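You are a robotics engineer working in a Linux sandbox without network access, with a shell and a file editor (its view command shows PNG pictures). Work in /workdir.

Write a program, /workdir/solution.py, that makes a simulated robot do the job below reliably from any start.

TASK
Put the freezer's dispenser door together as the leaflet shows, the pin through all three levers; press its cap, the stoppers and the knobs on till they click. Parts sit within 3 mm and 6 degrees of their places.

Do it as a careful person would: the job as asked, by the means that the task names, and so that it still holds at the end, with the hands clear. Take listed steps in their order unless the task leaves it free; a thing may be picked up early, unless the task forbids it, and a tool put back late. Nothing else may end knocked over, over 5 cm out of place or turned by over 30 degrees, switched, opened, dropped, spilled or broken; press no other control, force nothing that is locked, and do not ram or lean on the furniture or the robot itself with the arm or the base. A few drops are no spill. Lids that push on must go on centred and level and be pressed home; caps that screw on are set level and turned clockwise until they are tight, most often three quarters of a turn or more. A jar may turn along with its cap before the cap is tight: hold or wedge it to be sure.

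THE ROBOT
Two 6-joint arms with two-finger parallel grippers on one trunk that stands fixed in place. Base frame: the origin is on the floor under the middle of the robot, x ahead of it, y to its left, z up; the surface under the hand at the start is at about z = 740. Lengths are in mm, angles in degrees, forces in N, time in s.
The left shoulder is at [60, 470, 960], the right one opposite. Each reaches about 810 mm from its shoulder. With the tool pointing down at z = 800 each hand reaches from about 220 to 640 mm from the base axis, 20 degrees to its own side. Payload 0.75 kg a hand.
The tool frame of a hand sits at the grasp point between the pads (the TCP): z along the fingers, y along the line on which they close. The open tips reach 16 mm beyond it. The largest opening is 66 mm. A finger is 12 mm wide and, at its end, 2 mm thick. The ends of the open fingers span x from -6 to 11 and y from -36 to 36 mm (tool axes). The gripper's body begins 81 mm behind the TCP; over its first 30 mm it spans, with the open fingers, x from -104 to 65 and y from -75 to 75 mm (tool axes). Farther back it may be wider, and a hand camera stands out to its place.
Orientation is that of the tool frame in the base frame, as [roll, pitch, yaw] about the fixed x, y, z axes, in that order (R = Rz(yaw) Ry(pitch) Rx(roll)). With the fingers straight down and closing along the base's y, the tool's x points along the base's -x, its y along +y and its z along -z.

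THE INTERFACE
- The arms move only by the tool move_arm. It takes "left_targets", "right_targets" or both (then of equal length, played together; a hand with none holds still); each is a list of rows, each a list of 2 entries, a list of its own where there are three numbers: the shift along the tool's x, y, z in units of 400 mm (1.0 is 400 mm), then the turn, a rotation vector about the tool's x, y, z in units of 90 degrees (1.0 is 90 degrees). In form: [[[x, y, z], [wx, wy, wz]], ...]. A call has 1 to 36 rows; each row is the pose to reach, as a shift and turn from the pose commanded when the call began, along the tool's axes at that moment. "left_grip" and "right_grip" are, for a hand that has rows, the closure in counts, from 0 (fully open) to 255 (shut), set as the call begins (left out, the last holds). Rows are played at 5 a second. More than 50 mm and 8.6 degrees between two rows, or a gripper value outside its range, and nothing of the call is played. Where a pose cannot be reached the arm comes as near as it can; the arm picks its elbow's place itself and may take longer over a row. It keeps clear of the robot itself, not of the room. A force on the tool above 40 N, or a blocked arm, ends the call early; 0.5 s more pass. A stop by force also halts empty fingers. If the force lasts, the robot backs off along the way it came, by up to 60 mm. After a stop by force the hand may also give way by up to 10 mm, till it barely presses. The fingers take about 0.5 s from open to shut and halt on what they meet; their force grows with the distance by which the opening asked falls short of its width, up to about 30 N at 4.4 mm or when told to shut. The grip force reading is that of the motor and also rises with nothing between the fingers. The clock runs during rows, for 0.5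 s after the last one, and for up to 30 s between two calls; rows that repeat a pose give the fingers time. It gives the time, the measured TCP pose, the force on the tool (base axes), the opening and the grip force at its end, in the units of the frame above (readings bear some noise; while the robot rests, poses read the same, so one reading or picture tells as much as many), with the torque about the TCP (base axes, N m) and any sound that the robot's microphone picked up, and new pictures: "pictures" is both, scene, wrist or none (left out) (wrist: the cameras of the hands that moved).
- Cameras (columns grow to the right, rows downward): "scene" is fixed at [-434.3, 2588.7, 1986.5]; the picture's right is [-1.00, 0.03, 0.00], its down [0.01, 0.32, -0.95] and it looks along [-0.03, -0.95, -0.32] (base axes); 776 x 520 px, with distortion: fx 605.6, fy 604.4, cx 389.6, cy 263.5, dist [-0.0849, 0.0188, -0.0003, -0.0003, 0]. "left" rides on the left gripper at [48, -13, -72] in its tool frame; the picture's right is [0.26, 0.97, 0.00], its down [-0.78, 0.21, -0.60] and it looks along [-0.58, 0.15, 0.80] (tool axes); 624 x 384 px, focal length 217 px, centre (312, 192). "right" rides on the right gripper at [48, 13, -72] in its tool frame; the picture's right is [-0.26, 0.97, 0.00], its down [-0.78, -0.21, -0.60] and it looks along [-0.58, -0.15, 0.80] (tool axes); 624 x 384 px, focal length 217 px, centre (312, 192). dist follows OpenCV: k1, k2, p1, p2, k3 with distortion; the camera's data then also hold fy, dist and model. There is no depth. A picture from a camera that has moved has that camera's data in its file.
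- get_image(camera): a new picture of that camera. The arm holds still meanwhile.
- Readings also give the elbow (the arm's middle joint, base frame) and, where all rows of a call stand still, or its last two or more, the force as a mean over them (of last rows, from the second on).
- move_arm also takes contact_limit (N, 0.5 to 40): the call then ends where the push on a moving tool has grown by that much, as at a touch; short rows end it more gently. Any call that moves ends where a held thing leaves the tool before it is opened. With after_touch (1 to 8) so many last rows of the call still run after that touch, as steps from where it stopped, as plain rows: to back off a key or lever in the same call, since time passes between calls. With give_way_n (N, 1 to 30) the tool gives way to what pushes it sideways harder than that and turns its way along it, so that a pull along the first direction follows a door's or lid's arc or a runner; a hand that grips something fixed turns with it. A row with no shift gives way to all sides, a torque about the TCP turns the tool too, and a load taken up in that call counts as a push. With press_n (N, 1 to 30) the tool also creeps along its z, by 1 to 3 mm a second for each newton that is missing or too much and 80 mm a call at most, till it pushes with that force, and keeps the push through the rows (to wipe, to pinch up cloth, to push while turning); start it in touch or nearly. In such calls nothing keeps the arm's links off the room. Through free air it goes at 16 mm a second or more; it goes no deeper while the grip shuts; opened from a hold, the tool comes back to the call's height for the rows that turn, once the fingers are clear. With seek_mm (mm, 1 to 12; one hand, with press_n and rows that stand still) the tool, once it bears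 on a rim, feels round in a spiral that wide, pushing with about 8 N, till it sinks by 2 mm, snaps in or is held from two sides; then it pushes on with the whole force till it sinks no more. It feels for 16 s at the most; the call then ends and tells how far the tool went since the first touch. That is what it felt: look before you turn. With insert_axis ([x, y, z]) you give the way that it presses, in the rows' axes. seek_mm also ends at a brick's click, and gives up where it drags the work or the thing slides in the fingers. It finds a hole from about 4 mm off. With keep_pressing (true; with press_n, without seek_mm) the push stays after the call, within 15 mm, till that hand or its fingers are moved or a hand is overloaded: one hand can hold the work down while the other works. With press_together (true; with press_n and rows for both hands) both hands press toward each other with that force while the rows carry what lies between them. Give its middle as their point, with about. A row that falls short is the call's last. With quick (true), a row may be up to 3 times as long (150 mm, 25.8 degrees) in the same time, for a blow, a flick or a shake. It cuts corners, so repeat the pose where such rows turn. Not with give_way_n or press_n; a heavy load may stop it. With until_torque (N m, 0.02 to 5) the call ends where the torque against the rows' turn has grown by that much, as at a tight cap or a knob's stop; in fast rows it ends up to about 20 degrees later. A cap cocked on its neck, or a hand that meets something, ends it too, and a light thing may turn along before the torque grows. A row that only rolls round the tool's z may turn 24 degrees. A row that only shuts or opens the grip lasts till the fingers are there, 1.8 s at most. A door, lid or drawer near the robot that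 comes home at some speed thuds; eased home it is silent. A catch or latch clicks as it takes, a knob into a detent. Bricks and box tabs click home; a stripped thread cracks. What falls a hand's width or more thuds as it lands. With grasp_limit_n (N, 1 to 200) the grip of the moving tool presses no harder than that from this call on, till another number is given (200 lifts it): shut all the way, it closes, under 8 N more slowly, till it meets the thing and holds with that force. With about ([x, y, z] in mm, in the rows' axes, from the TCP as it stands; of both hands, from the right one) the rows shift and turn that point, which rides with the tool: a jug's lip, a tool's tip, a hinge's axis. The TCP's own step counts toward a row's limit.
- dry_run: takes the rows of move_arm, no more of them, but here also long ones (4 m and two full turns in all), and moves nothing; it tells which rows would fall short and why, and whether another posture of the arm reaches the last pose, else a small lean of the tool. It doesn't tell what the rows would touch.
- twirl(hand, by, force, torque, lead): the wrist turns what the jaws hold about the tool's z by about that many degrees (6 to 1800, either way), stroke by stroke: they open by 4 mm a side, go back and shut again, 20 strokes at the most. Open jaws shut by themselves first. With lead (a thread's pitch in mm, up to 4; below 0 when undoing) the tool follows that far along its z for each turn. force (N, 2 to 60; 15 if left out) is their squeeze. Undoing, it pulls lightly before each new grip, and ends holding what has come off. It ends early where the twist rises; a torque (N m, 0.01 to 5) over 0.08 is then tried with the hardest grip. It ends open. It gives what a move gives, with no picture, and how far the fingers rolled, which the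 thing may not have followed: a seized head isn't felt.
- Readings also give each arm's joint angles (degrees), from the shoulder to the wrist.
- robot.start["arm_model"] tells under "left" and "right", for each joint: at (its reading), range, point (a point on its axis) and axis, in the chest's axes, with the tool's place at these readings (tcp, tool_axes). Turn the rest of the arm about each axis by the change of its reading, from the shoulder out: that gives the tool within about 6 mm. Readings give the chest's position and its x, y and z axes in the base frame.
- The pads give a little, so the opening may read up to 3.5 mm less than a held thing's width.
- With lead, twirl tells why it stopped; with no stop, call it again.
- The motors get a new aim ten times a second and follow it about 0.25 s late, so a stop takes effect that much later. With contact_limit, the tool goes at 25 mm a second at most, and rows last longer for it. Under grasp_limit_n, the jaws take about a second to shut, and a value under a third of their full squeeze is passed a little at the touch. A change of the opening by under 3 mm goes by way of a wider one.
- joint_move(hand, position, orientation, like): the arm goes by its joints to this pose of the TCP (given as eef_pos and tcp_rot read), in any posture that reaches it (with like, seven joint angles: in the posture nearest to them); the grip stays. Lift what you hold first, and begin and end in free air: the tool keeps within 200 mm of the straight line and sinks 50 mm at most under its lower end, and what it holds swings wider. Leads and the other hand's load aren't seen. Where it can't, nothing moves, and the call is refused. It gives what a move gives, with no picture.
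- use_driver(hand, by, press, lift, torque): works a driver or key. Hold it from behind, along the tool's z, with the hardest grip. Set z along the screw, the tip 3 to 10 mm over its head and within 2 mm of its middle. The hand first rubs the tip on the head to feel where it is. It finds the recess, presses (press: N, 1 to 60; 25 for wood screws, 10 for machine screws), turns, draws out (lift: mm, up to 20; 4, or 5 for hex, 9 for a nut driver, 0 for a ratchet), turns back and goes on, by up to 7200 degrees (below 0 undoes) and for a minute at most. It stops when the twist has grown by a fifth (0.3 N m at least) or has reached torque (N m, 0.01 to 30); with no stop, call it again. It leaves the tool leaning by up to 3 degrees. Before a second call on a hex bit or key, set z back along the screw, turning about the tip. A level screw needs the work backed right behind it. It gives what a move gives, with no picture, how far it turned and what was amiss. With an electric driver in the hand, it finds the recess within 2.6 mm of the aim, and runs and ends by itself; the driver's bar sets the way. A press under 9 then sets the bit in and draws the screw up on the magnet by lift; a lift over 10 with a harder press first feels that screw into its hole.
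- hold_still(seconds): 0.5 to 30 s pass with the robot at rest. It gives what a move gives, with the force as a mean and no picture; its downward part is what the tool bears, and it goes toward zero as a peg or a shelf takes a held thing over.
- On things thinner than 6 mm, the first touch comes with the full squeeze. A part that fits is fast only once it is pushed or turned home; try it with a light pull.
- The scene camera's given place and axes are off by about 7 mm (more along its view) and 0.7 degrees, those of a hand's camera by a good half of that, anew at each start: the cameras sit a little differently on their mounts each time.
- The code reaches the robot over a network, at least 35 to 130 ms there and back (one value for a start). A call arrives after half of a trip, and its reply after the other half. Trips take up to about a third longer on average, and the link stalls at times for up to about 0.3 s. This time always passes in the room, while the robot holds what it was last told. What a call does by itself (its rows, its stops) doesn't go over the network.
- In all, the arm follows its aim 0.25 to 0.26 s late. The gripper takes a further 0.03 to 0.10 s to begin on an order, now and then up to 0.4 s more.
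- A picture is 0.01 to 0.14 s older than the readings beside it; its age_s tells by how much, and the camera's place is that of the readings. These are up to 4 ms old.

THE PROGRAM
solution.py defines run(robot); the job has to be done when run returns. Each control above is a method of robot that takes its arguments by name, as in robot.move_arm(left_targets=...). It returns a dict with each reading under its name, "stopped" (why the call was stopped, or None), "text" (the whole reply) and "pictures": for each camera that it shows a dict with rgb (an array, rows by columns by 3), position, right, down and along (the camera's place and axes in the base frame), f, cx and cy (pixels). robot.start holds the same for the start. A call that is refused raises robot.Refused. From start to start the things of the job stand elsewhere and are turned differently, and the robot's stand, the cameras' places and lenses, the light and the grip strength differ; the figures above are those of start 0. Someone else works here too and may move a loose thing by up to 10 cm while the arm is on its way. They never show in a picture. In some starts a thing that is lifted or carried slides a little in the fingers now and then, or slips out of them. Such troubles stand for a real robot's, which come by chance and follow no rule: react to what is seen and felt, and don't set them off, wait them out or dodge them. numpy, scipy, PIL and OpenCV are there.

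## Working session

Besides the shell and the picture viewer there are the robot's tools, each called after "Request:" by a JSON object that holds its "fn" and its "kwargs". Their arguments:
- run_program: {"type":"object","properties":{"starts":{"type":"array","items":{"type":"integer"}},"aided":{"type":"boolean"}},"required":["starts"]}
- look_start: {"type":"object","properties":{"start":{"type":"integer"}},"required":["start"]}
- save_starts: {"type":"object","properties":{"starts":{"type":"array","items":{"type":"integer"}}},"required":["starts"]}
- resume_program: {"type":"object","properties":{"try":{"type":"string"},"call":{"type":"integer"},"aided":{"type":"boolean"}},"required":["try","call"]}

Start 0 reads:
time: 0.0
left_eef_pos: [320.5, 150.5, 1009.7]
left_tcp_rot: [179.0, -0.7, 179.9]
left_ft_force: [0.2, -1.8, -0.1]
left_ft_torque: [0.01, 0.01, 0.01]
left_grip_width: 66.1
left_finger_force: 0.0
left_joint angles: [50.8, 11.5, 0.0, 84.7, 0.0, 85.0, 50.7]
left_elbow: [136.3, 376.2, 1242.1]
right_eef_pos: [340.8, -90.1, 1008.1]
right_tcp_rot: [-178.9, -0.8, -179.7]
right_ft_force: [-0.4, 0.8, -1.1]
right_ft_torque: [0.01, 0.0, 0.04]
right_grip_width: 66.2
right_finger_force: 0.1
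right_joint angles: [53.5, 24.2, 0.0, 66.1, 0.0, 91.1, 53.2]
right_elbow: [166.9, -326.2, 1210.0]
chest position: [0.0, -0.1, 959.9]
chest axes: [[1.0, 0.0, 0.0], [0.0, 1.0, 0.0], [0.0, 0.0, 1.0]]
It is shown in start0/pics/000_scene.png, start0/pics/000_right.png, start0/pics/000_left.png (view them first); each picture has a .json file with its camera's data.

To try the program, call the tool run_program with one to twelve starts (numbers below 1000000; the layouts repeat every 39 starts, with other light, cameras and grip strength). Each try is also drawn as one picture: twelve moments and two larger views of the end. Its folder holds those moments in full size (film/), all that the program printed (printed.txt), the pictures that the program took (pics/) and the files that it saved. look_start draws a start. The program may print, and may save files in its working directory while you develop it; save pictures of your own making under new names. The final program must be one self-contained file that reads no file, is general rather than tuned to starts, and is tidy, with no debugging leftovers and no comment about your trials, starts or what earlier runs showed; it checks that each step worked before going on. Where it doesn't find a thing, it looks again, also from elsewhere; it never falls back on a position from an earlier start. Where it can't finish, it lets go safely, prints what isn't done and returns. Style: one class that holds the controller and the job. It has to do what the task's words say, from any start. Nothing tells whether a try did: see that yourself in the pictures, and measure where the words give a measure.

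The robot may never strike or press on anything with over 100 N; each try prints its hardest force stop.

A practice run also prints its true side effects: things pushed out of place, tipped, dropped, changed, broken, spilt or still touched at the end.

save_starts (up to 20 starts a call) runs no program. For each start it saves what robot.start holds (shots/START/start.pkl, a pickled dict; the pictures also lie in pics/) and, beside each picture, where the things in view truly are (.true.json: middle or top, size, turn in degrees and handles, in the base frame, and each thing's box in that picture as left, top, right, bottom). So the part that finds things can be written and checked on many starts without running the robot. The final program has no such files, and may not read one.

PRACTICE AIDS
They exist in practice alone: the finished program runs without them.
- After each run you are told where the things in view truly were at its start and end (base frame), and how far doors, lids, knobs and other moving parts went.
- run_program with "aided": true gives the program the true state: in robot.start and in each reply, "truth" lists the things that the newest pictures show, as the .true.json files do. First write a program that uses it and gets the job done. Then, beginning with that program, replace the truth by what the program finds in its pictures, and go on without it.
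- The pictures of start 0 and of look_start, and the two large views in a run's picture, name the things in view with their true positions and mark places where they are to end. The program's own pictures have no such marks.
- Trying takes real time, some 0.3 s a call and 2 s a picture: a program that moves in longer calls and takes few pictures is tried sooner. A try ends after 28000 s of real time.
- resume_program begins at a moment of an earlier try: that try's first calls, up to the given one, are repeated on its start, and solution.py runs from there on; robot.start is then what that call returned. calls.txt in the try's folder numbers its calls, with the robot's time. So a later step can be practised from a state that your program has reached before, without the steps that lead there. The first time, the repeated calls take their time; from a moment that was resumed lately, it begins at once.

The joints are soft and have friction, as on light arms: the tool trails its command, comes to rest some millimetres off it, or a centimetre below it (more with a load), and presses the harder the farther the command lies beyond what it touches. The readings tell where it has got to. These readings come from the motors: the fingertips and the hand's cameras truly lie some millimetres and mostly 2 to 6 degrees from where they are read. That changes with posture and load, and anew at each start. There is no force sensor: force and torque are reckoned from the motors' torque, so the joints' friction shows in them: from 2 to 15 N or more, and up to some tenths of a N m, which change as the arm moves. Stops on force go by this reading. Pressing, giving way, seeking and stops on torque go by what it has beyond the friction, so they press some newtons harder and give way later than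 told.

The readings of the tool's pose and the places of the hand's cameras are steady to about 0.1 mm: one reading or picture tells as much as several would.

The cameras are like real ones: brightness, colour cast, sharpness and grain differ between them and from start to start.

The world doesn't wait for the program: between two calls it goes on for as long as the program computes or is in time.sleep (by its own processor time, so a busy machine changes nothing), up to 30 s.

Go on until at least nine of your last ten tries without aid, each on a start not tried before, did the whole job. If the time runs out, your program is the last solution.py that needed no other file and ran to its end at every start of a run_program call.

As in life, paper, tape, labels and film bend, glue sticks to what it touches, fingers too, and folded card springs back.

```bash
cd /workdir && ls -laR . | head -60 && cat start0/pics/*.json
```

```text
.:
total 16
drwxr-xr-x  4 agent agent 4096 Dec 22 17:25 .
drwxr-xr-x 22 root  root  4096 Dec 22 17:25 ..
drwxr-xr-x  2 agent agent 4096 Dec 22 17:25 pics
drwxr-xr-x  3 agent agent 4096 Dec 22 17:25 start0

./pics:
total 8
drwxr-xr-x 2 agent agent 4096 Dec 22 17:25 .
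drwxr-xr-x 4 agent agent 4096 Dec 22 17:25 ..

./start0:
total 12
drwxr-xr-x 3 agent agent 4096 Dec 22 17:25 .
drwxr-xr-x 4 agent agent 4096 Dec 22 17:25 ..
drwxr-xr-x 2 agent agent 4096 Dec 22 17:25 pics

./start0/pics:
total 1168
drwxr-xr-x 2 agent agent   4096 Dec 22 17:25 .
drwxr-xr-x 3 agent agent   4096 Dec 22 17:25 ..
-rw-r--r-- 1 agent agent    194 Jan  1  1970 000_left.json
-rw-r--r-- 1 agent agent 312838 Jan  1  1970 000_left.png
-rw-r--r-- 1 agent agent    198 Jan  1  1970 000_right.json
-rw-r--r-- 1 agent agent 334994 Jan  1  1970 000_right.png
-rw-r--r-- 1 agent agent    278 Jan  1  1970 000_scene.json
-rw-r--r-- 1 agent agent 524178 Jan  1  1970 000_scene.png
{"position": [272.3, 136.9, 1083.4], "right": [-0.2518, 0.9676, 0.0204], "down": [0.7849, 0.1919, 0.5891], "along": [0.5662, 0.1643, -0.8077], "f": 217.2, "cx": 312.0, "cy": 192.0, "age_s": 0.1}{"position": [293.7, -76.3, 1081.0], "right": [0.2534, 0.9671, -0.0218], "down": [0.7854, -0.1925, 0.5882], "along": [0.5648, -0.1661, -0.8084], "f": 217.2, "cx": 312.0, "cy": 192.0, "age_s": 0.109}{"position": [-434.3, 2588.7, 1986.5], "right": [-0.9995, 0.0326, 0.0], "down": [0.0106, 0.3238, -0.9461], "along": [-0.0308, -0.9456, -0.3239], "f": 605.6, "cx": 389.6, "cy": 263.5, "fy": 604.4, "dist": [-0.0849, 0.0188, -0.0003, -0.0003, 0], "model": "radial", "age_s": 0.102}
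```

View /workdir/start0/pics/000_scene.png

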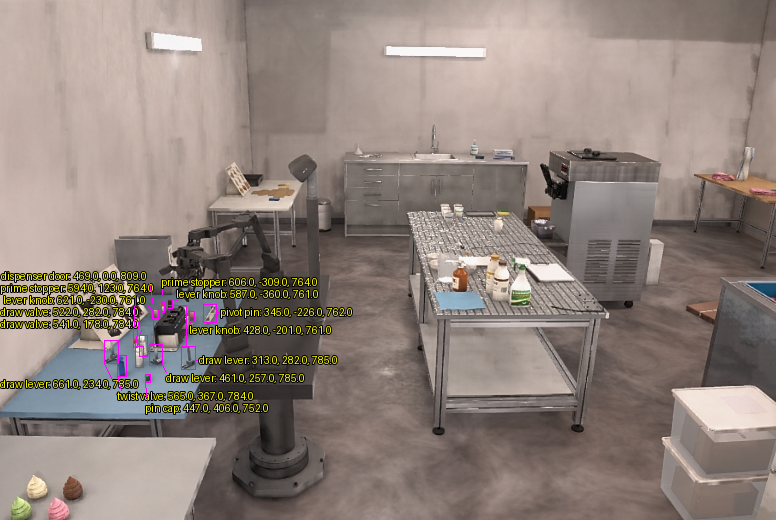

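View /workdir/start0/pics/000_right.png

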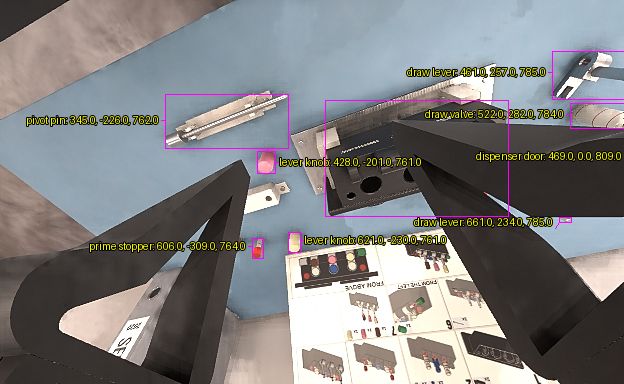

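View /workdir/start0/pics/000_left.png

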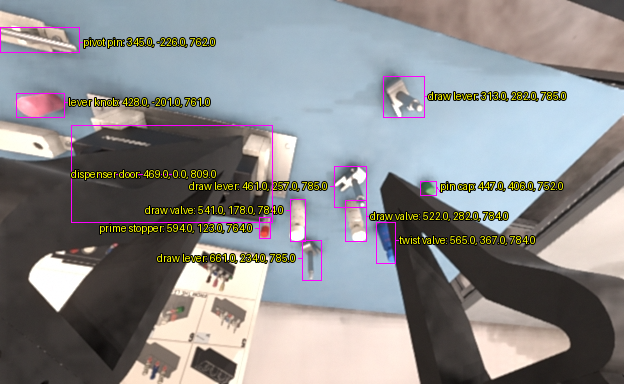

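Request:
{"fn": "save_starts", "kwargs": {"starts": [0,1,2,3,4,5,6,7,8,9,10,11,12,13,14,15,16,17,18,19]}}

```text
shots/0: start.pkl, pics/000_scene.true.json, pics/000_right.true.json, pics/000_left.true.json
shots/1: start.pkl, pics/000_scene.true.json, pics/000_right.true.json, pics/000_left.true.json
shots/2: start.pkl, pics/000_scene.true.json, pics/000_right.true.json, pics/000_left.true.json
shots/3: start.pkl, pics/000_scene.true.json, pics/000_right.true.json, pics/000_left.true.json
shots/4: start.pkl, pics/000_scene.true.json, pics/000_right.true.json, pics/000_left.true.json
shots/5: start.pkl, pics/000_scene.true.json, pics/000_right.true.json, pics/000_left.true.json
shots/6: start.pkl, pics/000_scene.true.json, pics/000_right.true.json, pics/000_left.true.json
shots/7: start.pkl, pics/000_scene.true.json, pics/000_right.true.json, pics/000_left.true.json
shots/8: start.pkl, pics/000_scene.true.json, pics/000_right.true.json, pics/000_left.true.json
shots/9: start.pkl, pics/000_scene.true.json, pics/000_right.true.json, pics/000_left.true.json
shots/10: start.pkl, pics/000_scene.true.json, pics/000_right.true.json, pics/000_left.true.json
shots/11: start.pkl, pics/000_scene.true.json, pics/000_right.true.json, pics/000_left.true.json
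shots/12: start.pkl, pics/000_scene.true.json, pics/000_right.true.json, pics/000_left.true.json
shots/13: start.pkl, pics/000_scene.true.json, pics/000_right.true.json, pics/000_left.true.json
shots/14: start.pkl, pics/000_scene.true.json, pics/000_right.true.json, pics/000_left.true.json
shots/15: start.pkl, pics/000_scene.true.json, pics/000_right.true.json, pics/000_left.true.json
shots/16: start.pkl, pics/000_scene.true.json, pics/000_right.true.json, pics/000_left.true.json
shots/17: start.pkl, pics/000_scene.true.json, pics/000_right.true.json, pics/000_left.true.json
shots/18: start.pkl, pics/000_scene.true.json, pics/000_right.true.json, pics/000_left.true.json
shots/19: start.pkl, pics/000_scene.true.json, pics/000_right.true.json, pics/000_left.true.json
```

Request:
{"fn": "look_start", "kwargs": {"start": 1}}

```text
time: 0.0
left_eef_pos: [408.7, 249.7, 1009.7]
left_tcp_rot: [179.4, -1.1, 179.8]
left_ft_force: [-0.6, 0.6, 0.4]
left_ft_torque: [0.02, 0.01, 0.0]
left_grip_width: 66.1
left_finger_force: 0.0
left_joint angles: [32.2, 11.6, 0.0, 84.6, 0.1, 85.0, 32.0]
left_elbow: [158.7, 403.9, 1241.9]
right_eef_pos: [344.3, -72.9, 1007.6]
right_tcp_rot: [-178.9, -0.8, -179.6]
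right_ft_force: [-0.5, -0.2, 0.5]
right_ft_torque: [-0.02, -0.02, -0.02]
right_grip_width: 66.3
right_finger_force: 0.1
right_joint angles: [54.4, 28.0, 0.0, 60.0, 0.1, 93.4, 53.9]
right_elbow: [174.3, -315.0, 1195.1]
chest position: [0.0, 0.1, 960.1]
chest axes: [[1.0, 0.0, 0.0], [0.0, 1.0, 0.0], [0.0, 0.0, 1.0]]
pictures: runs/002_start1/pics/000_scene.png, runs/002_start1/pics/000_right.png, runs/002_start1/pics/000_left.png
```

```bash
cd /workdir && ls -R shots/0 runs; for c in scene left right; do python3 -c "
import json
d=json.load(open('shots/0/pics/000_$c.true.json'))
print(json.dumps(d) if not isinstance(d,list) else '\n'.join(json.dumps(x) for x in d))
"; echo; done; python3 -c "
import pickle
d=pickle.load(open('shots/0/start.pkl','rb'))
for k,v in d.items():
    if k=='pictures':
        for c,p in v.items(): print(c,{a:(b if a!='rgb' else b.shape) for a,b in p.items()})
    else: print(k,repr(v))
"; nproc; free -g; python3 -V; pip list 2>/dev/null
```

```text
runs:
002_start1

runs/002_start1:
pics

runs/002_start1/pics:
000_left.json
000_left.png
000_right.json
000_right.png
000_scene.json
000_scene.png

shots/0:
pics
start.pkl

shots/0/pics:
000_left.json
000_left.png
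000_left.true.json
000_right.json
000_right.png
000_right.true.json
000_scene.json
000_scene.png
000_scene.true.json
{"time_s": 0.0, "things": [{"name": "draw valve", "centre": [541.0, 178.0, 784.0], "size": [26.0, 26.0, 88.0], "yaw": 156.0, "tilt": 0, "foot_top_z": [740.0, 828.0], "box": [139, 335, 147, 356]}, {"name": "draw lever", "centre": [661.0, 234.0, 785.0], "size": [22.0, 56.0, 90.0], "yaw": -46.0, "tilt": 0, "foot_top_z": [740.0, 830.0], "box": [104, 340, 118, 363]}, {"name": "twist valve", "centre": [565.0, 367.0, 784.0], "size": [26.0, 26.0, 88.0], "yaw": -74.0, "tilt": 0, "foot_top_z": [740.0, 828.0], "box": [117, 355, 126, 376]}, {"name": "draw lever", "centre": [461.0, 257.0, 785.0], "size": [22.0, 56.0, 90.0], "yaw": -121.0, "tilt": 0, "foot_top_z": [740.0, 830.0], "box": [149, 344, 162, 365]}, {"name": "draw valve", "centre": [522.0, 282.0, 784.0], "size": [26.0, 26.0, 88.0], "yaw": 99.0, "tilt": 0, "foot_top_z": [740.0, 828.0], "box": [135, 346, 143, 367]}, {"name": "draw lever", "centre": [313.0, 282.0, 785.0], "size": [22.0, 56.0, 90.0], "yaw": -40.0, "tilt": 0, "foot_top_z": [740.0, 830.0], "box": [181, 346, 195, 369]}, {"name": "pivot pin", "centre": [345.0, -226.0, 762.0], "size": [20.0, 20.0, 196.0], "yaw": 0.0, "tilt": 90, "foot_top_z": [751.0, 773.0], "box": [203, 304, 216, 322]}, {"name": "lever knob", "centre": [621.0, -230.0, 761.0], "size": [25.0, 25.0, 42.0], "yaw": 145.0, "tilt": 0, "foot_top_z": [740.0, 782.0], "box": [152, 309, 158, 318]}, {"name": "lever knob", "centre": [428.0, -201.0, 761.0], "size": [25.0, 25.0, 42.0], "yaw": 148.0, "tilt": 0, "foot_top_z": [740.0, 782.0], "box": [189, 311, 194, 321]}, {"name": "lever knob", "centre": [587.0, -360.0, 761.0], "size": [25.0, 25.0, 42.0], "yaw": -145.0, "tilt": 0, "foot_top_z": [740.0,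 782.0], "box": [167, 299, 172, 308]}, {"name": "prime stopper", "centre": [594.0, 123.0, 764.0], "size": [18.0, 18.0, 48.0], "yaw": 110.0, "tilt": 0, "foot_top_z": [740.0, 788.0], "box": [133, 339, 137, 347]}, {"name": "prime stopper", "centre": [606.0, -309.0, 764.0], "size": [18.0, 18.0, 48.0], "yaw": 151.0, "tilt": 0, "foot_top_z": [740.0, 788.0], "box": [161, 302, 164, 312]}, {"name": "pin cap", "centre": [447.0, 406.0, 752.0], "size": [20.0, 20.0, 24.0], "yaw": -20.0, "tilt": 0, "foot_top_z": [740.0, 764.0], "box": [145, 374, 150, 382]}, {"name": "dispenser door", "centre": [469.0, 0.0, 809.0], "size": [244.0, 90.0, 122.0], "yaw": -90.0, "tilt": 0, "foot_top_z": [748.0, 870.0], "box": [153, 305, 186, 347]}]}

{"time_s": 0.0, "things": [{"name": "draw valve", "centre": [541.0, 178.0, 784.0], "size": [26.0, 26.0, 88.0], "yaw": 156.0, "tilt": 0, "foot_top_z": [740.0, 828.0], "box": [290, 199, 305, 241]}, {"name": "draw lever", "centre": [661.0, 234.0, 785.0], "size": [22.0, 56.0, 90.0], "yaw": -46.0, "tilt": 0, "foot_top_z": [740.0, 830.0], "box": [302, 240, 321, 280]}, {"name": "twist valve", "centre": [565.0, 367.0, 784.0], "size": [26.0, 26.0, 88.0], "yaw": -74.0, "tilt": 0, "foot_top_z": [740.0, 828.0], "box": [376, 222, 395, 263]}, {"name": "draw lever", "centre": [461.0, 257.0, 785.0], "size": [22.0, 56.0, 90.0], "yaw": -121.0, "tilt": 0, "foot_top_z": [740.0, 830.0], "box": [334, 166, 366, 207]}, {"name": "draw valve", "centre": [522.0, 282.0, 784.0], "size": [26.0, 26.0, 88.0], "yaw": 99.0, "tilt": 0, "foot_top_z": [740.0, 828.0], "box": [345, 200, 366, 241]}, {"name": "draw lever", "centre": [313.0, 282.0, 785.0], "size": [22.0, 56.0, 90.0], "yaw": -40.0, "tilt": 0, "foot_top_z": [740.0, 830.0], "box": [383, 76, 424, 117]}, {"name": "pivot pin", "centre": [345.0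, -226.0, 762.0], "size": [20.0, 20.0, 196.0], "yaw": 0.0, "tilt": 90, "foot_top_z": [751.0, 773.0], "box": [0, 27, 79, 52]}, {"name": "lever knob", "centre": [621.0, -230.0, 761.0], "size": [25.0, 25.0, 42.0], "yaw": 145.0, "tilt": 0, "foot_top_z": [740.0, 782.0]}, {"name": "lever knob", "centre": [428.0, -201.0, 761.0], "size": [25.0, 25.0, 42.0], "yaw": 148.0, "tilt": 0, "foot_top_z": [740.0, 782.0], "box": [16, 93, 64, 117]}, {"name": "lever knob", "centre": [587.0, -360.0, 761.0], "size": [25.0, 25.0, 42.0], "yaw": -145.0, "tilt": 0, "foot_top_z": [740.0, 782.0]}, {"name": "prime stopper", "centre": [594.0, 123.0, 764.0], "size": [18.0, 18.0, 48.0], "yaw": 110.0, "tilt": 0, "foot_top_z": [740.0, 788.0], "box": [259, 217, 270, 238]}, {"name": "prime stopper", "centre": [606.0, -309.0, 764.0], "size": [18.0, 18.0, 48.0], "yaw": 151.0, "tilt": 0, "foot_top_z": [740.0, 788.0]}, {"name": "pin cap", "centre": [447.0, 406.0, 752.0], "size": [20.0, 20.0, 24.0], "yaw": -20.0, "tilt": 0, "foot_top_z": [740.0, 764.0], "box": [420, 181, 436, 195]}, {"name": "dispenser door", "centre": [469.0, 0.0, 809.0], "size": [244.0, 90.0, 122.0], "yaw": -90.0, "tilt": 0, "foot_top_z": [748.0, 870.0], "box": [71, 125, 272, 222]}]}

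{"time_s": 0.0, "things": [{"name": "draw valve", "centre": [541.0, 178.0, 784.0], "size": [26.0, 26.0, 88.0], "yaw": 156.0, "tilt": 0, "foot_top_z": [740.0, 828.0]}, {"name": "draw lever", "centre": [661.0, 234.0, 785.0], "size": [22.0, 56.0, 90.0], "yaw": -46.0, "tilt": 0, "foot_top_z": [740.0, 830.0], "box": [559, 217, 571, 222]}, {"name": "twist valve", "centre": [565.0, 367.0, 784.0], "size": [26.0, 26.0, 88.0], "yaw": -74.0, "tilt": 0, "foot_top_z": [740.0, 828.0]}, {"name": "draw lever", "centre": [461.0, 257.0, 785.0], "size": [22.0, 56.0, 90.0], "yaw": -121.0, "tilt": 0, "foot_top_z": [740.0, 830.0], "box": [552, 51, 624, 99]}, {"name": "draw valve", "centre": [522.0, 282.0, 784.0], "size": [26.0, 26.0, 88.0], "yaw": 99.0, "tilt": 0, "foot_top_z": [740.0, 828.0], "box": [570, 103, 624, 128]}, {"name": "draw lever", "centre": [313.0, 282.0, 785.0], "size": [22.0, 56.0, 90.0], "yaw": -40.0, "tilt": 0, "foot_top_z": [740.0, 830.0]}, {"name": "pivot pin", "centre": [345.0, -226.0, 762.0], "size": [20.0, 20.0, 196.0], "yaw": 0.0, "tilt": 90, "foot_top_z": [751.0, 773.0], "box": [165, 94, 288, 148]}, {"name": "lever knob", "centre": [621.0, -230.0, 761.0], "size": [25.0, 25.0, 42.0], "yaw": 145.0, "tilt": 0, "foot_top_z": [740.0, 782.0], "box": [288, 232, 300, 252]}, {"name": "lever knob", "centre": [428.0, -201.0, 761.0], "size": [25.0, 25.0, 42.0], "yaw": 148.0, "tilt": 0, "foot_top_z": [740.0, 782.0], "box": [257, 151, 275, 173]}, {"name": "lever knob", "centre": [587.0, -360.0, 761.0], "size": [25.0, 25.0, 42.0], "yaw": -145.0, "tilt": 0, "foot_top_z": [740.0, 782.0]}, {"name": "prime stopper", "centre": [594.0, 123.0, 764.0], "size": [18.0, 18.0, 48.0], "yaw": 110.0, "tilt": 0, "foot_top_z": [740.0, 788.0]}, {"name": "prime stopper", "centre": [606.0, -309.0, 764.0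], "size": [18.0, 18.0, 48.0], "yaw": 151.0, "tilt": 0, "foot_top_z": [740.0, 788.0], "box": [252, 238, 263, 258]}, {"name": "pin cap", "centre": [447.0, 406.0, 752.0], "size": [20.0, 20.0, 24.0], "yaw": -20.0, "tilt": 0, "foot_top_z": [740.0, 764.0]}, {"name": "dispenser door", "centre": [469.0, 0.0, 809.0], "size": [244.0, 90.0, 122.0], "yaw": -90.0, "tilt": 0, "foot_top_z": [748.0, 870.0], "box": [325, 100, 508, 216]}]}

stopped None
text 'time: 0.0\nleft_eef_pos: [320.5, 150.5, 1009.7]\nleft_tcp_rot: [179.0, -0.7, 179.9]\nleft_ft_force: [0.2, -1.8, -0.1]\nleft_ft_torque: [0.01, 0.01, 0.01]\nleft_grip_width: 66.1\nleft_finger_force: 0.0\nleft_joint angles: [50.8, 11.5, 0.0, 84.7, 0.0, 85.0, 50.7]\nleft_elbow: [136.3, 376.2, 1242.1]\nright_eef_pos: [340.8, -90.1, 1008.1]\nright_tcp_rot: [-178.9, -0.8, -179.7]\nright_ft_force: [-0.4, 0.8, -1.1]\nright_ft_torque: [0.01, 0.0, 0.04]\nright_grip_width: 66.2\nright_finger_force: 0.1\nright_joint angles: [53.5, 24.2, 0.0, 66.1, 0.0, 91.1, 53.2]\nright_elbow: [166.9, -326.2, 1210.0]\nchest position: [0.0, -0.1, 959.9]\nchest axes: [[1.0, 0.0, 0.0], [0.0, 1.0, 0.0], [0.0, 0.0, 1.0]]'
time 0.0
left_eef_pos [320.5, 150.5, 1009.7]
left_tcp_rot [179.0, -0.7, 179.9]
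left_ft_force [0.2, -1.8, -0.1]
left_ft_torque [0.01, 0.01, 0.01]
left_grip_width 66.1
left_finger_force 0.0
left_joint angles [50.8, 11.5, 0.0, 84.7, 0.0, 85.0, 50.7]
left_elbow [136.3, 376.2, 1242.1]
right_eef_pos [340.8, -90.1, 1008.1]
right_tcp_rot [-178.9, -0.8, -179.7]
right_ft_force [-0.4, 0.8, -1.1]
right_ft_torque [0.01, 0.0, 0.04]
right_grip_width 66.2
right_finger_force 0.1
right_joint angles [53.5, 24.2, 0.0, 66.1, 0.0, 91.1, 53.2]
right_elbow [166.9, -326.2, 1210.0]
chest position [0.0, -0.1, 959.9]
chest axes [[1.0, 0.0, 0.0], [0.0, 1.0, 0.0], [0.0, 0.0, 1.0]]
scene {'position': array([-434.3, 2588.7, 1986.5]), 'right': array([-0.9995,  0.0326,  0.    ]), 'down': array([ 0.0106,  0.3238, -0.9461]), 'along': array([-0.0308, -0.9456, -0.3239]), 'f': 605.6, 'cx': 389.6, 'cy': 263.5, 'fy': 604.4, 'dist': array([-0.0849,  0.0188, -0.0003, -0.0003,  0.    ]), 'model': 'radial', 'age_s': 0.102, 'rgb': (520, 776, 3)}
right {'position': array([ 293.7,  -76.3, 1081. ]), 'right': array([ 0.2534,  0.9671, -0.0218]), 'down': array([ 0.7854, -0.1925,  0.5882]), 'along': array([ 0.5648, -0.1661, -0.8084]), 'f': 217.2, 'cx': 312.0, 'cy': 192.0, 'age_s': 0.109, 'rgb': (384, 624, 3)}
left {'position': array([ 272.3,  136.9, 1083.4]), 'right': array([-0.2518,  0.9676,  0.0204]), 'down': array([0.7849, 0.1919, 0.5891]), 'along': array([ 0.5662,  0.1643, -0.8077]), 'f': 217.2, 'cx': 312.0, 'cy': 192.0, 'age_s': 0.1, 'rgb': (384, 624, 3)}
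arm_model {'left': {'at': [50.84, 11.52, 0.01, 84.71, -0.02, 84.99, 50.7], 'range': [[-175.0, 175.0], [-104.0, 70.0], [0.0, 0.0], [2.0, 178.0], [-175.0, 175.0], [-105.0, 126.0], [-175.0, 175.0]], 'point': [[60.0, 470.0, -48.0], [60.0, 470.0, 0.0], [60.0, 470.0, 0.0], [134.7, 378.3, 282.1], [260.2, 224.2, 260.4], [323.0, 147.1, 249.5], [321.7, 148.8, 144.8]], 'axis': [[0.0, 0.0, -1.0], [0.7753, 0.6316, 0.0], [0.0, 0.0, 0.0], [0.7753, 0.6316, 0.0], [-0.6278, 0.7708, 0.1085], [0.7754, 0.6315, 0.0004], [0.0131, -0.0167, 0.9998]], 'slides': [False, False, False, False, False, False, False], 'tcp': [320.5, 150.4, 49.8], 'tool_axes': [[-0.9999, 0.0014, 0.0123], [0.0016, 0.9999, 0.0167], [-0.0123, 0.0167, -0.9998]]}, 'right': {'at': [53.54, 24.19, 0.0, 66.08, 0.02, 91.11, 53.22], 'range': [[-175.0, 175.0], [-104.0, 70.0], [0.0, 0.0], [2.0, 178.0], [-175.0, 175.0], [-105.0, 126.0], [-175.0, 175.0]], 'point': [[60.0, -470.0, -48.1], [60.0, -470.0, 0.0], [60.0, -470.0, 0.0], [165.3, -327.4, 249.3], [284.2, -166.6, 248.3], [343.6, -86.2, 247.8], [342.1, -88.2, 143.1]], 'axis': [[0.0, 0.0, 1.0], [-0.8043, 0.5942, 0.0], [0.0, 0.0, 0.0], [-0.8043, 0.5942, 0.0], [0.5942, 0.8043, -0.0047], [-0.8043, 0.5942, 0.0004], [-0.0147, -0.0192, -0.9997]], 'slides': [False, False, False, False, False, False, False], 'tcp': [340.7, -90.0, 48.2], 'tool_axes': [[-0.9999, -0.0047, 0.014], [-0.0049, 0.9998, -0.0191], [-0.0139, -0.0192, -0.9997]]}}
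2
               total        used        free      shared  buff/cache   available
Mem:               3           0           3           0           0           3
Swap:              0           0           0
Python 3.13.15
```

View /workdir/runs/002_start1/pics/000_right.png

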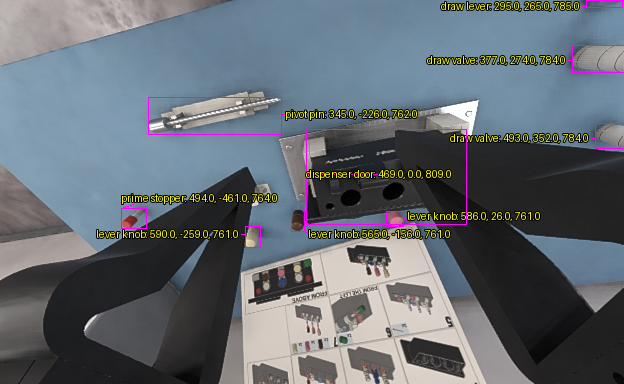

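View /workdir/runs/002_start1/pics/000_left.png

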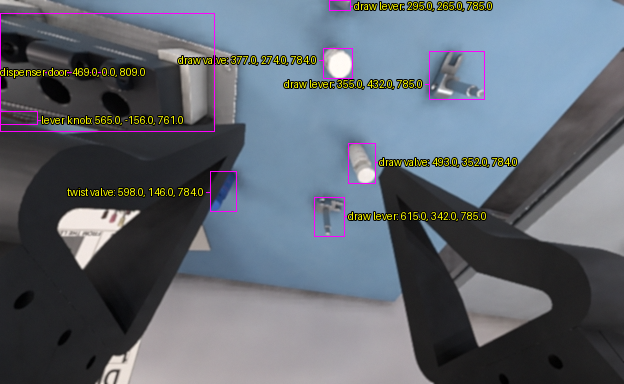

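View /workdir/runs/002_start1/pics/000_scene.png

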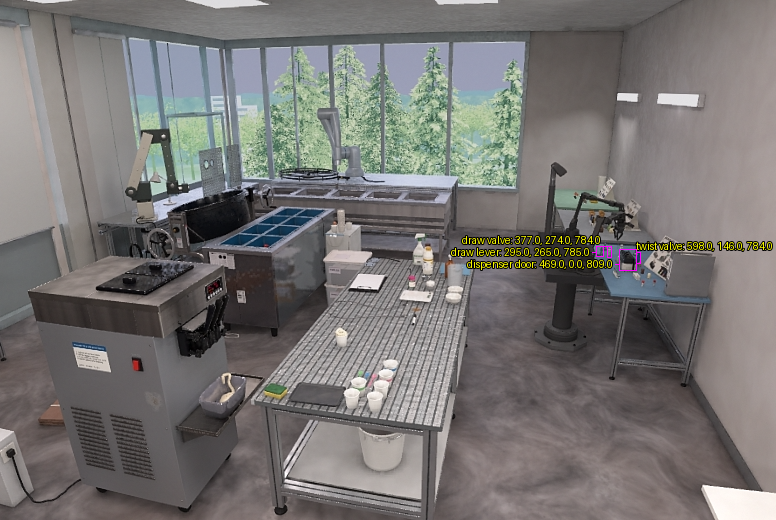

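Request:
{"fn": "save_starts", "kwargs": {"starts": [20,21,22,23,24,25,26,27,28,29,30,31,32,33,34,35,36,37,38,39]}}

```text
shots/20: start.pkl, pics/000_scene.true.json, pics/000_right.true.json, pics/000_left.true.json
shots/21: start.pkl, pics/000_scene.true.json, pics/000_right.true.json, pics/000_left.true.json
shots/22: start.pkl, pics/000_scene.true.json, pics/000_right.true.json, pics/000_left.true.json
shots/23: start.pkl, pics/000_scene.true.json, pics/000_right.true.json, pics/000_left.true.json
shots/24: start.pkl, pics/000_scene.true.json, pics/000_right.true.json, pics/000_left.true.json
shots/25: start.pkl, pics/000_scene.true.json, pics/000_right.true.json, pics/000_left.true.json
shots/26: start.pkl, pics/000_scene.true.json, pics/000_right.true.json, pics/000_left.true.json
shots/27: start.pkl, pics/000_scene.true.json, pics/000_right.true.json, pics/000_left.true.json
shots/28: start.pkl, pics/000_scene.true.json, pics/000_right.true.json, pics/000_left.true.json
shots/29: start.pkl, pics/000_scene.true.json, pics/000_right.true.json, pics/000_left.true.json
shots/30: start.pkl, pics/000_scene.true.json, pics/000_right.true.json, pics/000_left.true.json
shots/31: start.pkl, pics/000_scene.true.json, pics/000_right.true.json, pics/000_left.true.json
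shots/32: start.pkl, pics/000_scene.true.json, pics/000_right.true.json, pics/000_left.true.json
shots/33: start.pkl, pics/000_scene.true.json, pics/000_right.true.json, pics/000_left.true.json
shots/34: start.pkl, pics/000_scene.true.json, pics/000_right.true.json, pics/000_left.true.json
shots/35: start.pkl, pics/000_scene.true.json, pics/000_right.true.json, pics/000_left.true.json
shots/36: start.pkl, pics/000_scene.true.json, pics/000_right.true.json, pics/000_left.true.json
shots/37: start.pkl, pics/000_scene.true.json, pics/000_right.true.json, pics/000_left.true.json
shots/38: start.pkl, pics/000_scene.true.json, pics/000_right.true.json, pics/000_left.true.json
shots/39: start.pkl, pics/000_scene.true.json, pics/000_right.true.json, pics/000_left.true.json
```

```bash
cd /workdir && cat > tab.py <<'E'
import json,glob,pickle,sys
import numpy as np
allp={}
for s in range(40):
    th={}
    try:
        for c in ('scene','left','right'):
            d=json.load(open(f'shots/{s}/pics/000_{c}.true.json'))
            for t in d['things']:
                th[(t['name'],tuple(t['centre']))]=t
    except Exception as e: continue
    st=pickle.load(open(f'shots/{s}/start.pkl','rb'))
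    allp[s]=list(th.values())
    door=[t for t in th.values() if t['name']=='dispenser door'][0]
    pin=[t for t in th.values() if t['name']=='pivot pin']
    print(s,len(th),'door',door['centre'],door['yaw'],'pin',pin[0]['centre'] if pin else None, 'L',st['left_eef_pos'],'R',st['right_eef_pos'], st['pictures']['left']['f'],st['pictures']['right']['f'],'dist' in st['pictures']['left'])
names=sorted({t['name'] for v in allp.values() for t in v})
for n in names:
    P=np.array([t['centre'] for v in allp.values() for t in v if t['name']==n])
    print(n,len(P),P.min(0),P.max(0),{tuple(t['size']) for v in allp.values() for t in v if t['name']==n},{t['tilt'] for v in allp.values() for t in v if t['name']==n})
pickle.dump(allp,open('allp.pkl','wb'))
E
sleep 20; python3 tab.py; python3 -c "import cv2,scipy,numpy;print(cv2.__version__,scipy.__version__,numpy.__version__)"; python3 -c "import matplotlib; print(matplotlib.__version__)"; which gcc g++ cc
```

```text
0 14 door [469.0, 0.0, 809.0] -90.0 pin [345.0, -226.0, 762.0] L [320.5, 150.5, 1009.7] R [340.8, -90.1, 1008.1] 217.2 217.2 False
1 12 door [469.0, 0.0, 809.0] -90.0 pin [345.0, -226.0, 762.0] L [408.7, 249.7, 1009.7] R [344.3, -72.9, 1007.6] 217.2 217.2 False
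2 13 door [469.0, -100.0, 809.0] -90.0 pin [345.0, -326.0, 762.0] L [343.5, 82.5, 1008.4] R [347.6, -291.5, 1077.5] 217.2 217.2 False
3 14 door [519.0, -100.0, 809.0] -90.0 pin [395.0, -326.0, 762.0] L [287.1, 30.3, 1044.5] R [348.0, -302.6, 1121.8] 217.2 217.2 False
4 13 door [469.0, -100.0, 809.0] -90.0 pin [345.0, -326.0, 762.0] L [336.7, 107.6, 1047.5] R [313.9, -162.3, 1042.3] 217.2 217.2 False
5 14 door [519.0, 50.0, 809.0] -90.0 pin [395.0, -176.0, 762.0] L [384.2, 237.1, 1031.4] R [342.0, -87.3, 1041.2] 217.2 217.2 False
6 14 door [469.0, 0.0, 809.0] -90.0 pin [345.0, -226.0, 762.0] L [336.0, 111.0, 1049.7] R [366.9, -198.5, 1039.4] 217.2 217.2 False
7 14 door [469.0, 0.0, 809.0] -90.0 pin [345.0, -226.0, 762.0] L [288.0, 207.2, 1138.9] R [277.8, -79.0, 1047.2] 217.2 217.2 False
8 13 door [419.0, 50.0, 809.0] -90.0 pin [295.0, -176.0, 762.0] L [311.4, 167.9, 1089.0] R [328.0, -130.7, 1009.4] 217.2 217.2 False
9 13 door [469.0, -100.0, 809.0] -90.0 pin [345.0, -326.0, 762.0] L [268.7, 107.4, 1081.3] R [304.8, -179.7, 1103.3] 217.2 217.2 False
10 14 door [519.0, 50.0, 809.0] -90.0 pin [395.0, -176.0, 762.0] L [301.4, 186.8, 1129.5] R [329.6, -126.0, 1032.0] 217.2 217.2 False
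11 13 door [469.0, -100.0, 809.0] -90.0 pin [346.0, -326.0, 762.0] L [348.0, 58.2, 1007.7] R [298.1, -190.6, 1123.5] 217.2 217.2 False
12 14 door [469.0, -150.0, 809.0] -90.0 pin [345.0, -376.0, 762.0] L [334.6, 112.9, 1009.2] R [363.0, -267.8, 1098.6] 217.2 217.2 False
13 14 door [419.0, -50.0, 809.0] -90.0 pin [295.0, -276.0, 762.0] L [355.4, 680.9, 1049.7] R [319.8, -150.9, 1009.6] 217.2 217.2 False
14 14 door [469.0, -50.0, 809.0] -90.0 pin [345.0, -276.0, 762.0] L [271.9, 101.6, 1078.1] R [324.5, -138.1, 1057.3] 217.2 217.2 False
15 14 door [519.0, 50.0, 809.0] -90.0 pin [395.0, -176.0, 762.0] L [316.4, 159.4, 1070.2] R [329.9, -125.8, 1009.3] 217.2 217.2 False
16 13 door [469.0, -150.0, 809.0] -90.0 pin [346.0, -376.0, 762.0] L [282.8, 64.1, 1082.7] R [323.6, -265.4, 1103.6] 217.2 217.2 False
17 14 door [419.0, 0.0, 809.0] -90.0 pin [296.0, -226.0, 762.0] L [319.1, 154.1, 1061.2] R [272.5, -98.1, 1079.7] 217.2 217.2 False
18 14 door [469.0, -150.0, 809.0] -90.0 pin [345.0, -376.0, 762.0] L [287.9, 16.9, 1032.2] R [327.2, -299.9, 1060.9] 217.2 217.2 False
19 13 door [519.0, -100.0, 809.0] -90.0 pin [395.0, -326.0, 762.0] L [326.4, 136.5, 1031.9] R [379.3, -247.9, 1062.3] 217.2 217.2 False
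20 14 door [469.0, 0.0, 809.0] -90.0 pin [345.0, -226.0, 762.0] L [328.6, 130.5, 1009.5] R [326.2, -134.8, 1037.1] 217.2 217.2 False
21 14 door [469.0, -100.0, 809.0] -90.0 pin [345.0, -326.0, 762.0] L [342.0, 87.7, 1008.4] R [351.8, -225.3, 1069.9] 217.2 217.2 False
22 15 door [419.0, 50.0, 809.0] -90.0 pin [295.0, -176.0, 762.0] L [368.7, 197.6, 1009.2] R [329.3, -127.0, 1042.9] 217.2 217.2 False
23 14 door [469.0, -100.0, 809.0] -90.0 pin [345.0, -326.0, 762.0] L [266.9, 114.3, 1087.8] R [311.8, -166.6, 1065.7] 217.2 217.2 False
24 14 door [419.0, -50.0, 809.0] -90.0 pin [295.0, -276.0, 762.0] L [271.6, 100.3, 1079.0] R [329.6, -125.7, 1009.2] 217.2 217.2 False
25 14 door [469.0, -100.0, 809.0] -90.0 pin [346.0, -326.0, 762.0] L [362.6, 208.2, 1048.5] R [271.1, -100.6, 1069.3] 217.2 217.2 False
26 14 door [519.0, -50.0, 809.0] -90.0 pin [395.0, -276.0, 762.0] L [337.4, 105.8, 1008.6] R [368.7, -195.2, 1034.7] 217.2 217.2 False
27 14 door [469.0, -100.0, 809.0] -90.0 pin [345.0, -326.0, 762.0] L [260.9, 127.6, 1084.8] R [330.0, -123.9, 1008.7] 217.2 217.2 False
28 14 door [519.0, 50.0, 809.0] -90.0 pin [395.0, -176.0, 762.0] L [328.5, 129.5, 1009.1] R [267.5, -110.4, 1073.6] 217.2 217.2 False
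29 15 door [469.0, -100.0, 809.0] -90.0 pin [345.0, -326.0, 762.0] L [315.5, 161.2, 1060.3] R [372.4, -187.7, 1009.2] 217.2 217.2 False
30 14 door [469.0, -100.0, 809.0] -90.0 pin [345.0, -326.0, 762.0] L [336.0, 108.6, 1029.1] R [311.8, -166.4, 1093.2] 217.2 217.2 False
31 15 door [419.0, -50.0, 809.0] -90.0 pin [296.0, -276.0, 762.0] L [274.3, 93.6, 1064.4] R [372.0, -190.2, 1009.9] 217.2 217.2 False
32 13 door [469.0, -100.0, 809.0] -90.0 pin [345.0, -326.0, 762.0] L [336.5, 108.5, 1045.8] R [322.4, -144.6, 1053.4] 217.2 217.2 False
33 14 door [469.0, -100.0, 809.0] -90.0 pin [345.0, -326.0, 762.0] L [331.1, 125.1, 1009.3] R [360.0, -211.4, 1009.9] 217.2 217.2 False
34 14 door [419.0, -150.0, 809.0] -90.0 pin [296.0, -376.0, 762.0] L [345.8, 71.0, 1008.3] R [287.8, -207.4, 1134.5] 217.2 217.2 False
35 14 door [469.0, -100.0, 809.0] -90.0 pin [345.0, -326.0, 762.0] L [335.9, 107.6, 1008.4] R [312.6, -164.0, 1035.2] 217.2 217.2 False
36 13 door [419.0, -50.0, 809.0] -90.0 pin [295.0, -276.0, 762.0] L [335.3, 110.6, 1009.1] R [399.1, -252.4, 1009.8] 217.2 217.2 False
37 13 door [469.0, 50.0, 809.0] -90.0 pin [345.0, -176.0, 762.0] L [341.3, 241.9, 1076.6] R [279.5, -72.7, 1054.4] 217.2 217.2 False
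38 14 door [419.0, -50.0, 809.0] -90.0 pin [295.0, -276.0, 762.0] L [283.4, 59.3, 1066.7] R [312.1, -166.4, 1057.6] 217.2 217.2 False
39 14 door [469.0, 0.0, 809.0] -90.0 pin [346.0, -226.0, 762.0] L [326.8, 135.3, 1051.5] R [321.5, -146.6, 1009.6] 217.2 217.2 False
dispenser door 40 [ 419. -150.  809.] [519.  50. 809.] {(244.0, 90.0, 122.0)} {0}
draw lever 120 [ 243. -185.  785.] [752. 477. 785.] {(22.0, 56.0, 90.0)} {0}
draw valve 79 [ 241. -210.  784.] [742. 462. 784.] {(26.0, 26.0, 88.0)} {0}
leaflet 5 [ 690. -131.  873.] [750. 143. 873.] {(420.0, 193.0, 265.0)} {0}
lever knob 116 [ 232. -543.  761.] [749. 126. 761.] {(25.0, 25.0, 42.0)} {0}
pin cap 38 [ 272. -227.  752.] [639. 406. 752.] {(20.0, 20.0, 24.0)} {0}
pivot pin 40 [ 295. -376.  762.] [ 395. -176.  762.] {(20.0, 20.0, 196.0)} {90}
prime stopper 73 [ 282. -577.  764.] [785. 123. 764.] {(18.0, 18.0, 48.0)} {0}
twist valve 40 [268.  -2. 784.] [688. 480. 784.] {(26.0, 26.0, 88.0)} {0}
4.12.0 1.16.1 2.3.5Traceback (most recent call last):
  File "<string>", line 1, in <module>
    import matplotlib; print(matplotlib.__version__)
    ^^^^^^^^^^^^^^^^^
ModuleNotFoundError: No module named 'matplotlib'
which: no gcc in (/usr/local/sbin:/usr/local/bin:/usr/sbin:/usr/bin:/sbin:/bin)
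which: no g++ in (/usr/local/sbin:/usr/local/bin:/usr/sbin:/usr/bin:/sbin:/bin)
which: no cc in (/usr/local/sbin:/usr/local/bin:/usr/sbin:/usr/bin:/sbin:/bin)
```

```bash
cd /workdir && cat > lay.py <<'E'
import pickle,numpy as np,cv2
allp=pickle.load(open('allp.pkl','rb'))
col={'draw lever':(90,90,90),'draw valve':(200,200,200),'twist valve':(255,0,0),'lever knob':(180,105,255),'prime stopper':(0,0,255),'pin cap':(0,180,0)}
im=np.full((750,2*1150//1,3),255,np.uint8)[:,:1200].copy()
def px(x,y): return (int(600-y),int(850-x))
for s,v in allp.items():
    d=[t for t in v if t['name']=='dispenser door'][0]['centre']
    for t in v:
        if t['name'] in col:
            x,y=t['centre'][0]-d[0]+469,t['centre'][1]-d[1]
            cv2.circle(im,px(x,y),5,col[t['name']],-1)
cv2.rectangle(im,px(469+45,122),px(469-45,-122),(0,0,0),2)
cv2.line(im,px(345,-226-98),px(345,-226+98),(0,0,0),3)
cv2.imwrite('lay.png',im)
for s,v in allp.items():
    for t in v:
        if t['name']=='leaflet': print(s,t,[t for t in v if t['name']=='dispenser door'][0]['centre'])
import itertools
md=[]
for s,v in allp.items():
    P=[t for t in v if t['name'] in col]
    md.append(min((round(float(np.hypot(a['centre'][0]-b['centre'][0],a['centre'][1]-b['centre'][1]))),a['name'],b['name'],s) for a,b in itertools.combinations(P,2)))
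print(sorted(md)[:10])
E
python3 lay.py
cat > solution.py <<'E'
import numpy as np, cv2, pickle
from scipy.spatial.transform import Rotation as Rot

def rpy(a): return Rot.from_euler('xyz',a,degrees=True).as_matrix()
DOWN=np.diag([-1.,1,-1])
def Rz(a): return Rot.from_euler('z',a,degrees=True).as_matrix()
def Ry(a): return Rot.from_euler('y',a,degrees=True).as_matrix()
def Rx(a): return Rot.from_euler('x',a,degrees=True).as_matrix()
class C:
    def __init__(s,robot):
        s.r=robot; s.last=robot.start
        s.cmd={h:(np.array(s.last[h+'_eef_pos']),rpy(s.last[h+'_tcp_rot'])) for h in ('left','right')}
        s.log=[]
    def go(s,h,p,R,pic='wrist',**k):
        p0,R0=s.cmd[h]; p=np.array(p,float)
        d=R0.T@(p-p0); w=Rot.from_matrix(R0.T@R).as_rotvec(degrees=True)
        n=int(max(1,np.ceil(np.linalg.norm(d)/30),np.ceil(np.linalg.norm(w)/7)))
        rows=[[list(d*(i/n)/400),list(w*(i/n)/90)] for i in range(1,n+1)]
        rows+=[rows[-1]]*2
        if pic: k['pictures']=pic
        r=s.r.move_arm(**{h+'_targets':rows},**k)
        s.cmd[h]=(p,R); s.last=r
        pm=np.array(r[h+'_eef_pos']); Rm=rpy(r[h+'_tcp_rot'])
        print(h,p,'err',(pm-p).round(1),Rot.from_matrix(Rm@R.T).as_rotvec(degrees=True).round(1),r['stopped'],r[h+'_ft_force'],r[h+'_joint angles'])
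        s.log.append(r)
        return r
def run(robot):
    c=C(robot)
    print(robot.start.get('truth'))
    c.go('left',[330,330,1010],DOWN,pic=None)
    r=c.go('right',[520,-20,1010],Rz(15)@Ry(-15)@DOWN)
    print(r['text'])
    c.go('right',[600,-120,980],Rz(15)@Ry(-20)@DOWN)
    c.go('right',[600,0,980],Rz(15)@Ry(-20)@DOWN)
    c.go('right',[600,100,980],Rz(15)@Ry(-20)@DOWN)
    c.go('right',[570,100,920],Rz(15)@Ry(-20)@DOWN)
    c.go('right',[570,0,920],Rz(15)@Ry(-20)@DOWN)
    c.go('right',[570,-100,920],Rz(15)@Ry(-20)@DOWN)
    c.go('right',[460,0,930],Rz(15)@DOWN)
    c.go('right',[400,0,900],Rz(15)@DOWN)
    c.go('right',[370,0,860],Rz(15)@Ry(-15)@DOWN)
    c.go('right',[380,-120,900],Rz(45)@DOWN)
    c.go('right',[400,-200,860],Rz(90)@DOWN)
    c.go('right',[330,-226,860],Rz(15)@DOWN)
    pickle.dump(c.log,open('log.pkl','wb'))
E
```

```text
22 {'name': 'leaflet', 'centre': [750.0, 143.0, 873.0], 'size': [420.0, 193.0, 265.0], 'yaw': -88.0, 'tilt': 0, 'foot_top_z': [740.0, 1005.0], 'box': [360, 209, 522, 384]} [419.0, 50.0, 809.0]
24 {'name': 'leaflet', 'centre': [736.0, -131.0, 873.0], 'size': [420.0, 193.0, 265.0], 'yaw': -83.0, 'tilt': 0, 'foot_top_z': [740.0, 1005.0], 'box': [269, 213, 539, 384]} [419.0, -50.0, 809.0]
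29 {'name': 'leaflet', 'centre': [747.0, -130.0, 873.0], 'size': [420.0, 193.0, 265.0], 'yaw': -91.0, 'tilt': 0, 'foot_top_z': [740.0, 1005.0], 'box': [263, 218, 488, 384]} [469.0, -100.0, 809.0]
31 {'name': 'leaflet', 'centre': [690.0, -56.0, 873.0], 'size': [420.0, 193.0, 265.0], 'yaw': -88.0, 'tilt': 0, 'foot_top_z': [740.0, 1005.0], 'box': [310, 186, 533, 384]} [419.0, -50.0, 809.0]
36 {'name': 'leaflet', 'centre': [733.0, 44.0, 873.0], 'size': [420.0, 193.0, 265.0], 'yaw': -88.0, 'tilt': 0, 'foot_top_z': [740.0, 1005.0], 'box': [386, 193, 577, 384]} [419.0, -50.0, 809.0]
[(43, 'draw valve', 'prime stopper', 18), (43, 'prime stopper', 'prime stopper', 35), (44, 'lever knob', 'prime stopper', 8), (45, 'lever knob', 'prime stopper', 9), (45, 'lever knob', 'prime stopper', 10), (48, 'lever knob', 'prime stopper', 12), (49, 'draw valve', 'pin cap', 31), (50, 'draw valve', 'lever knob', 29), (50, 'twist valve', 'draw valve', 32), (53, 'draw lever', 'lever knob', 30)]
```

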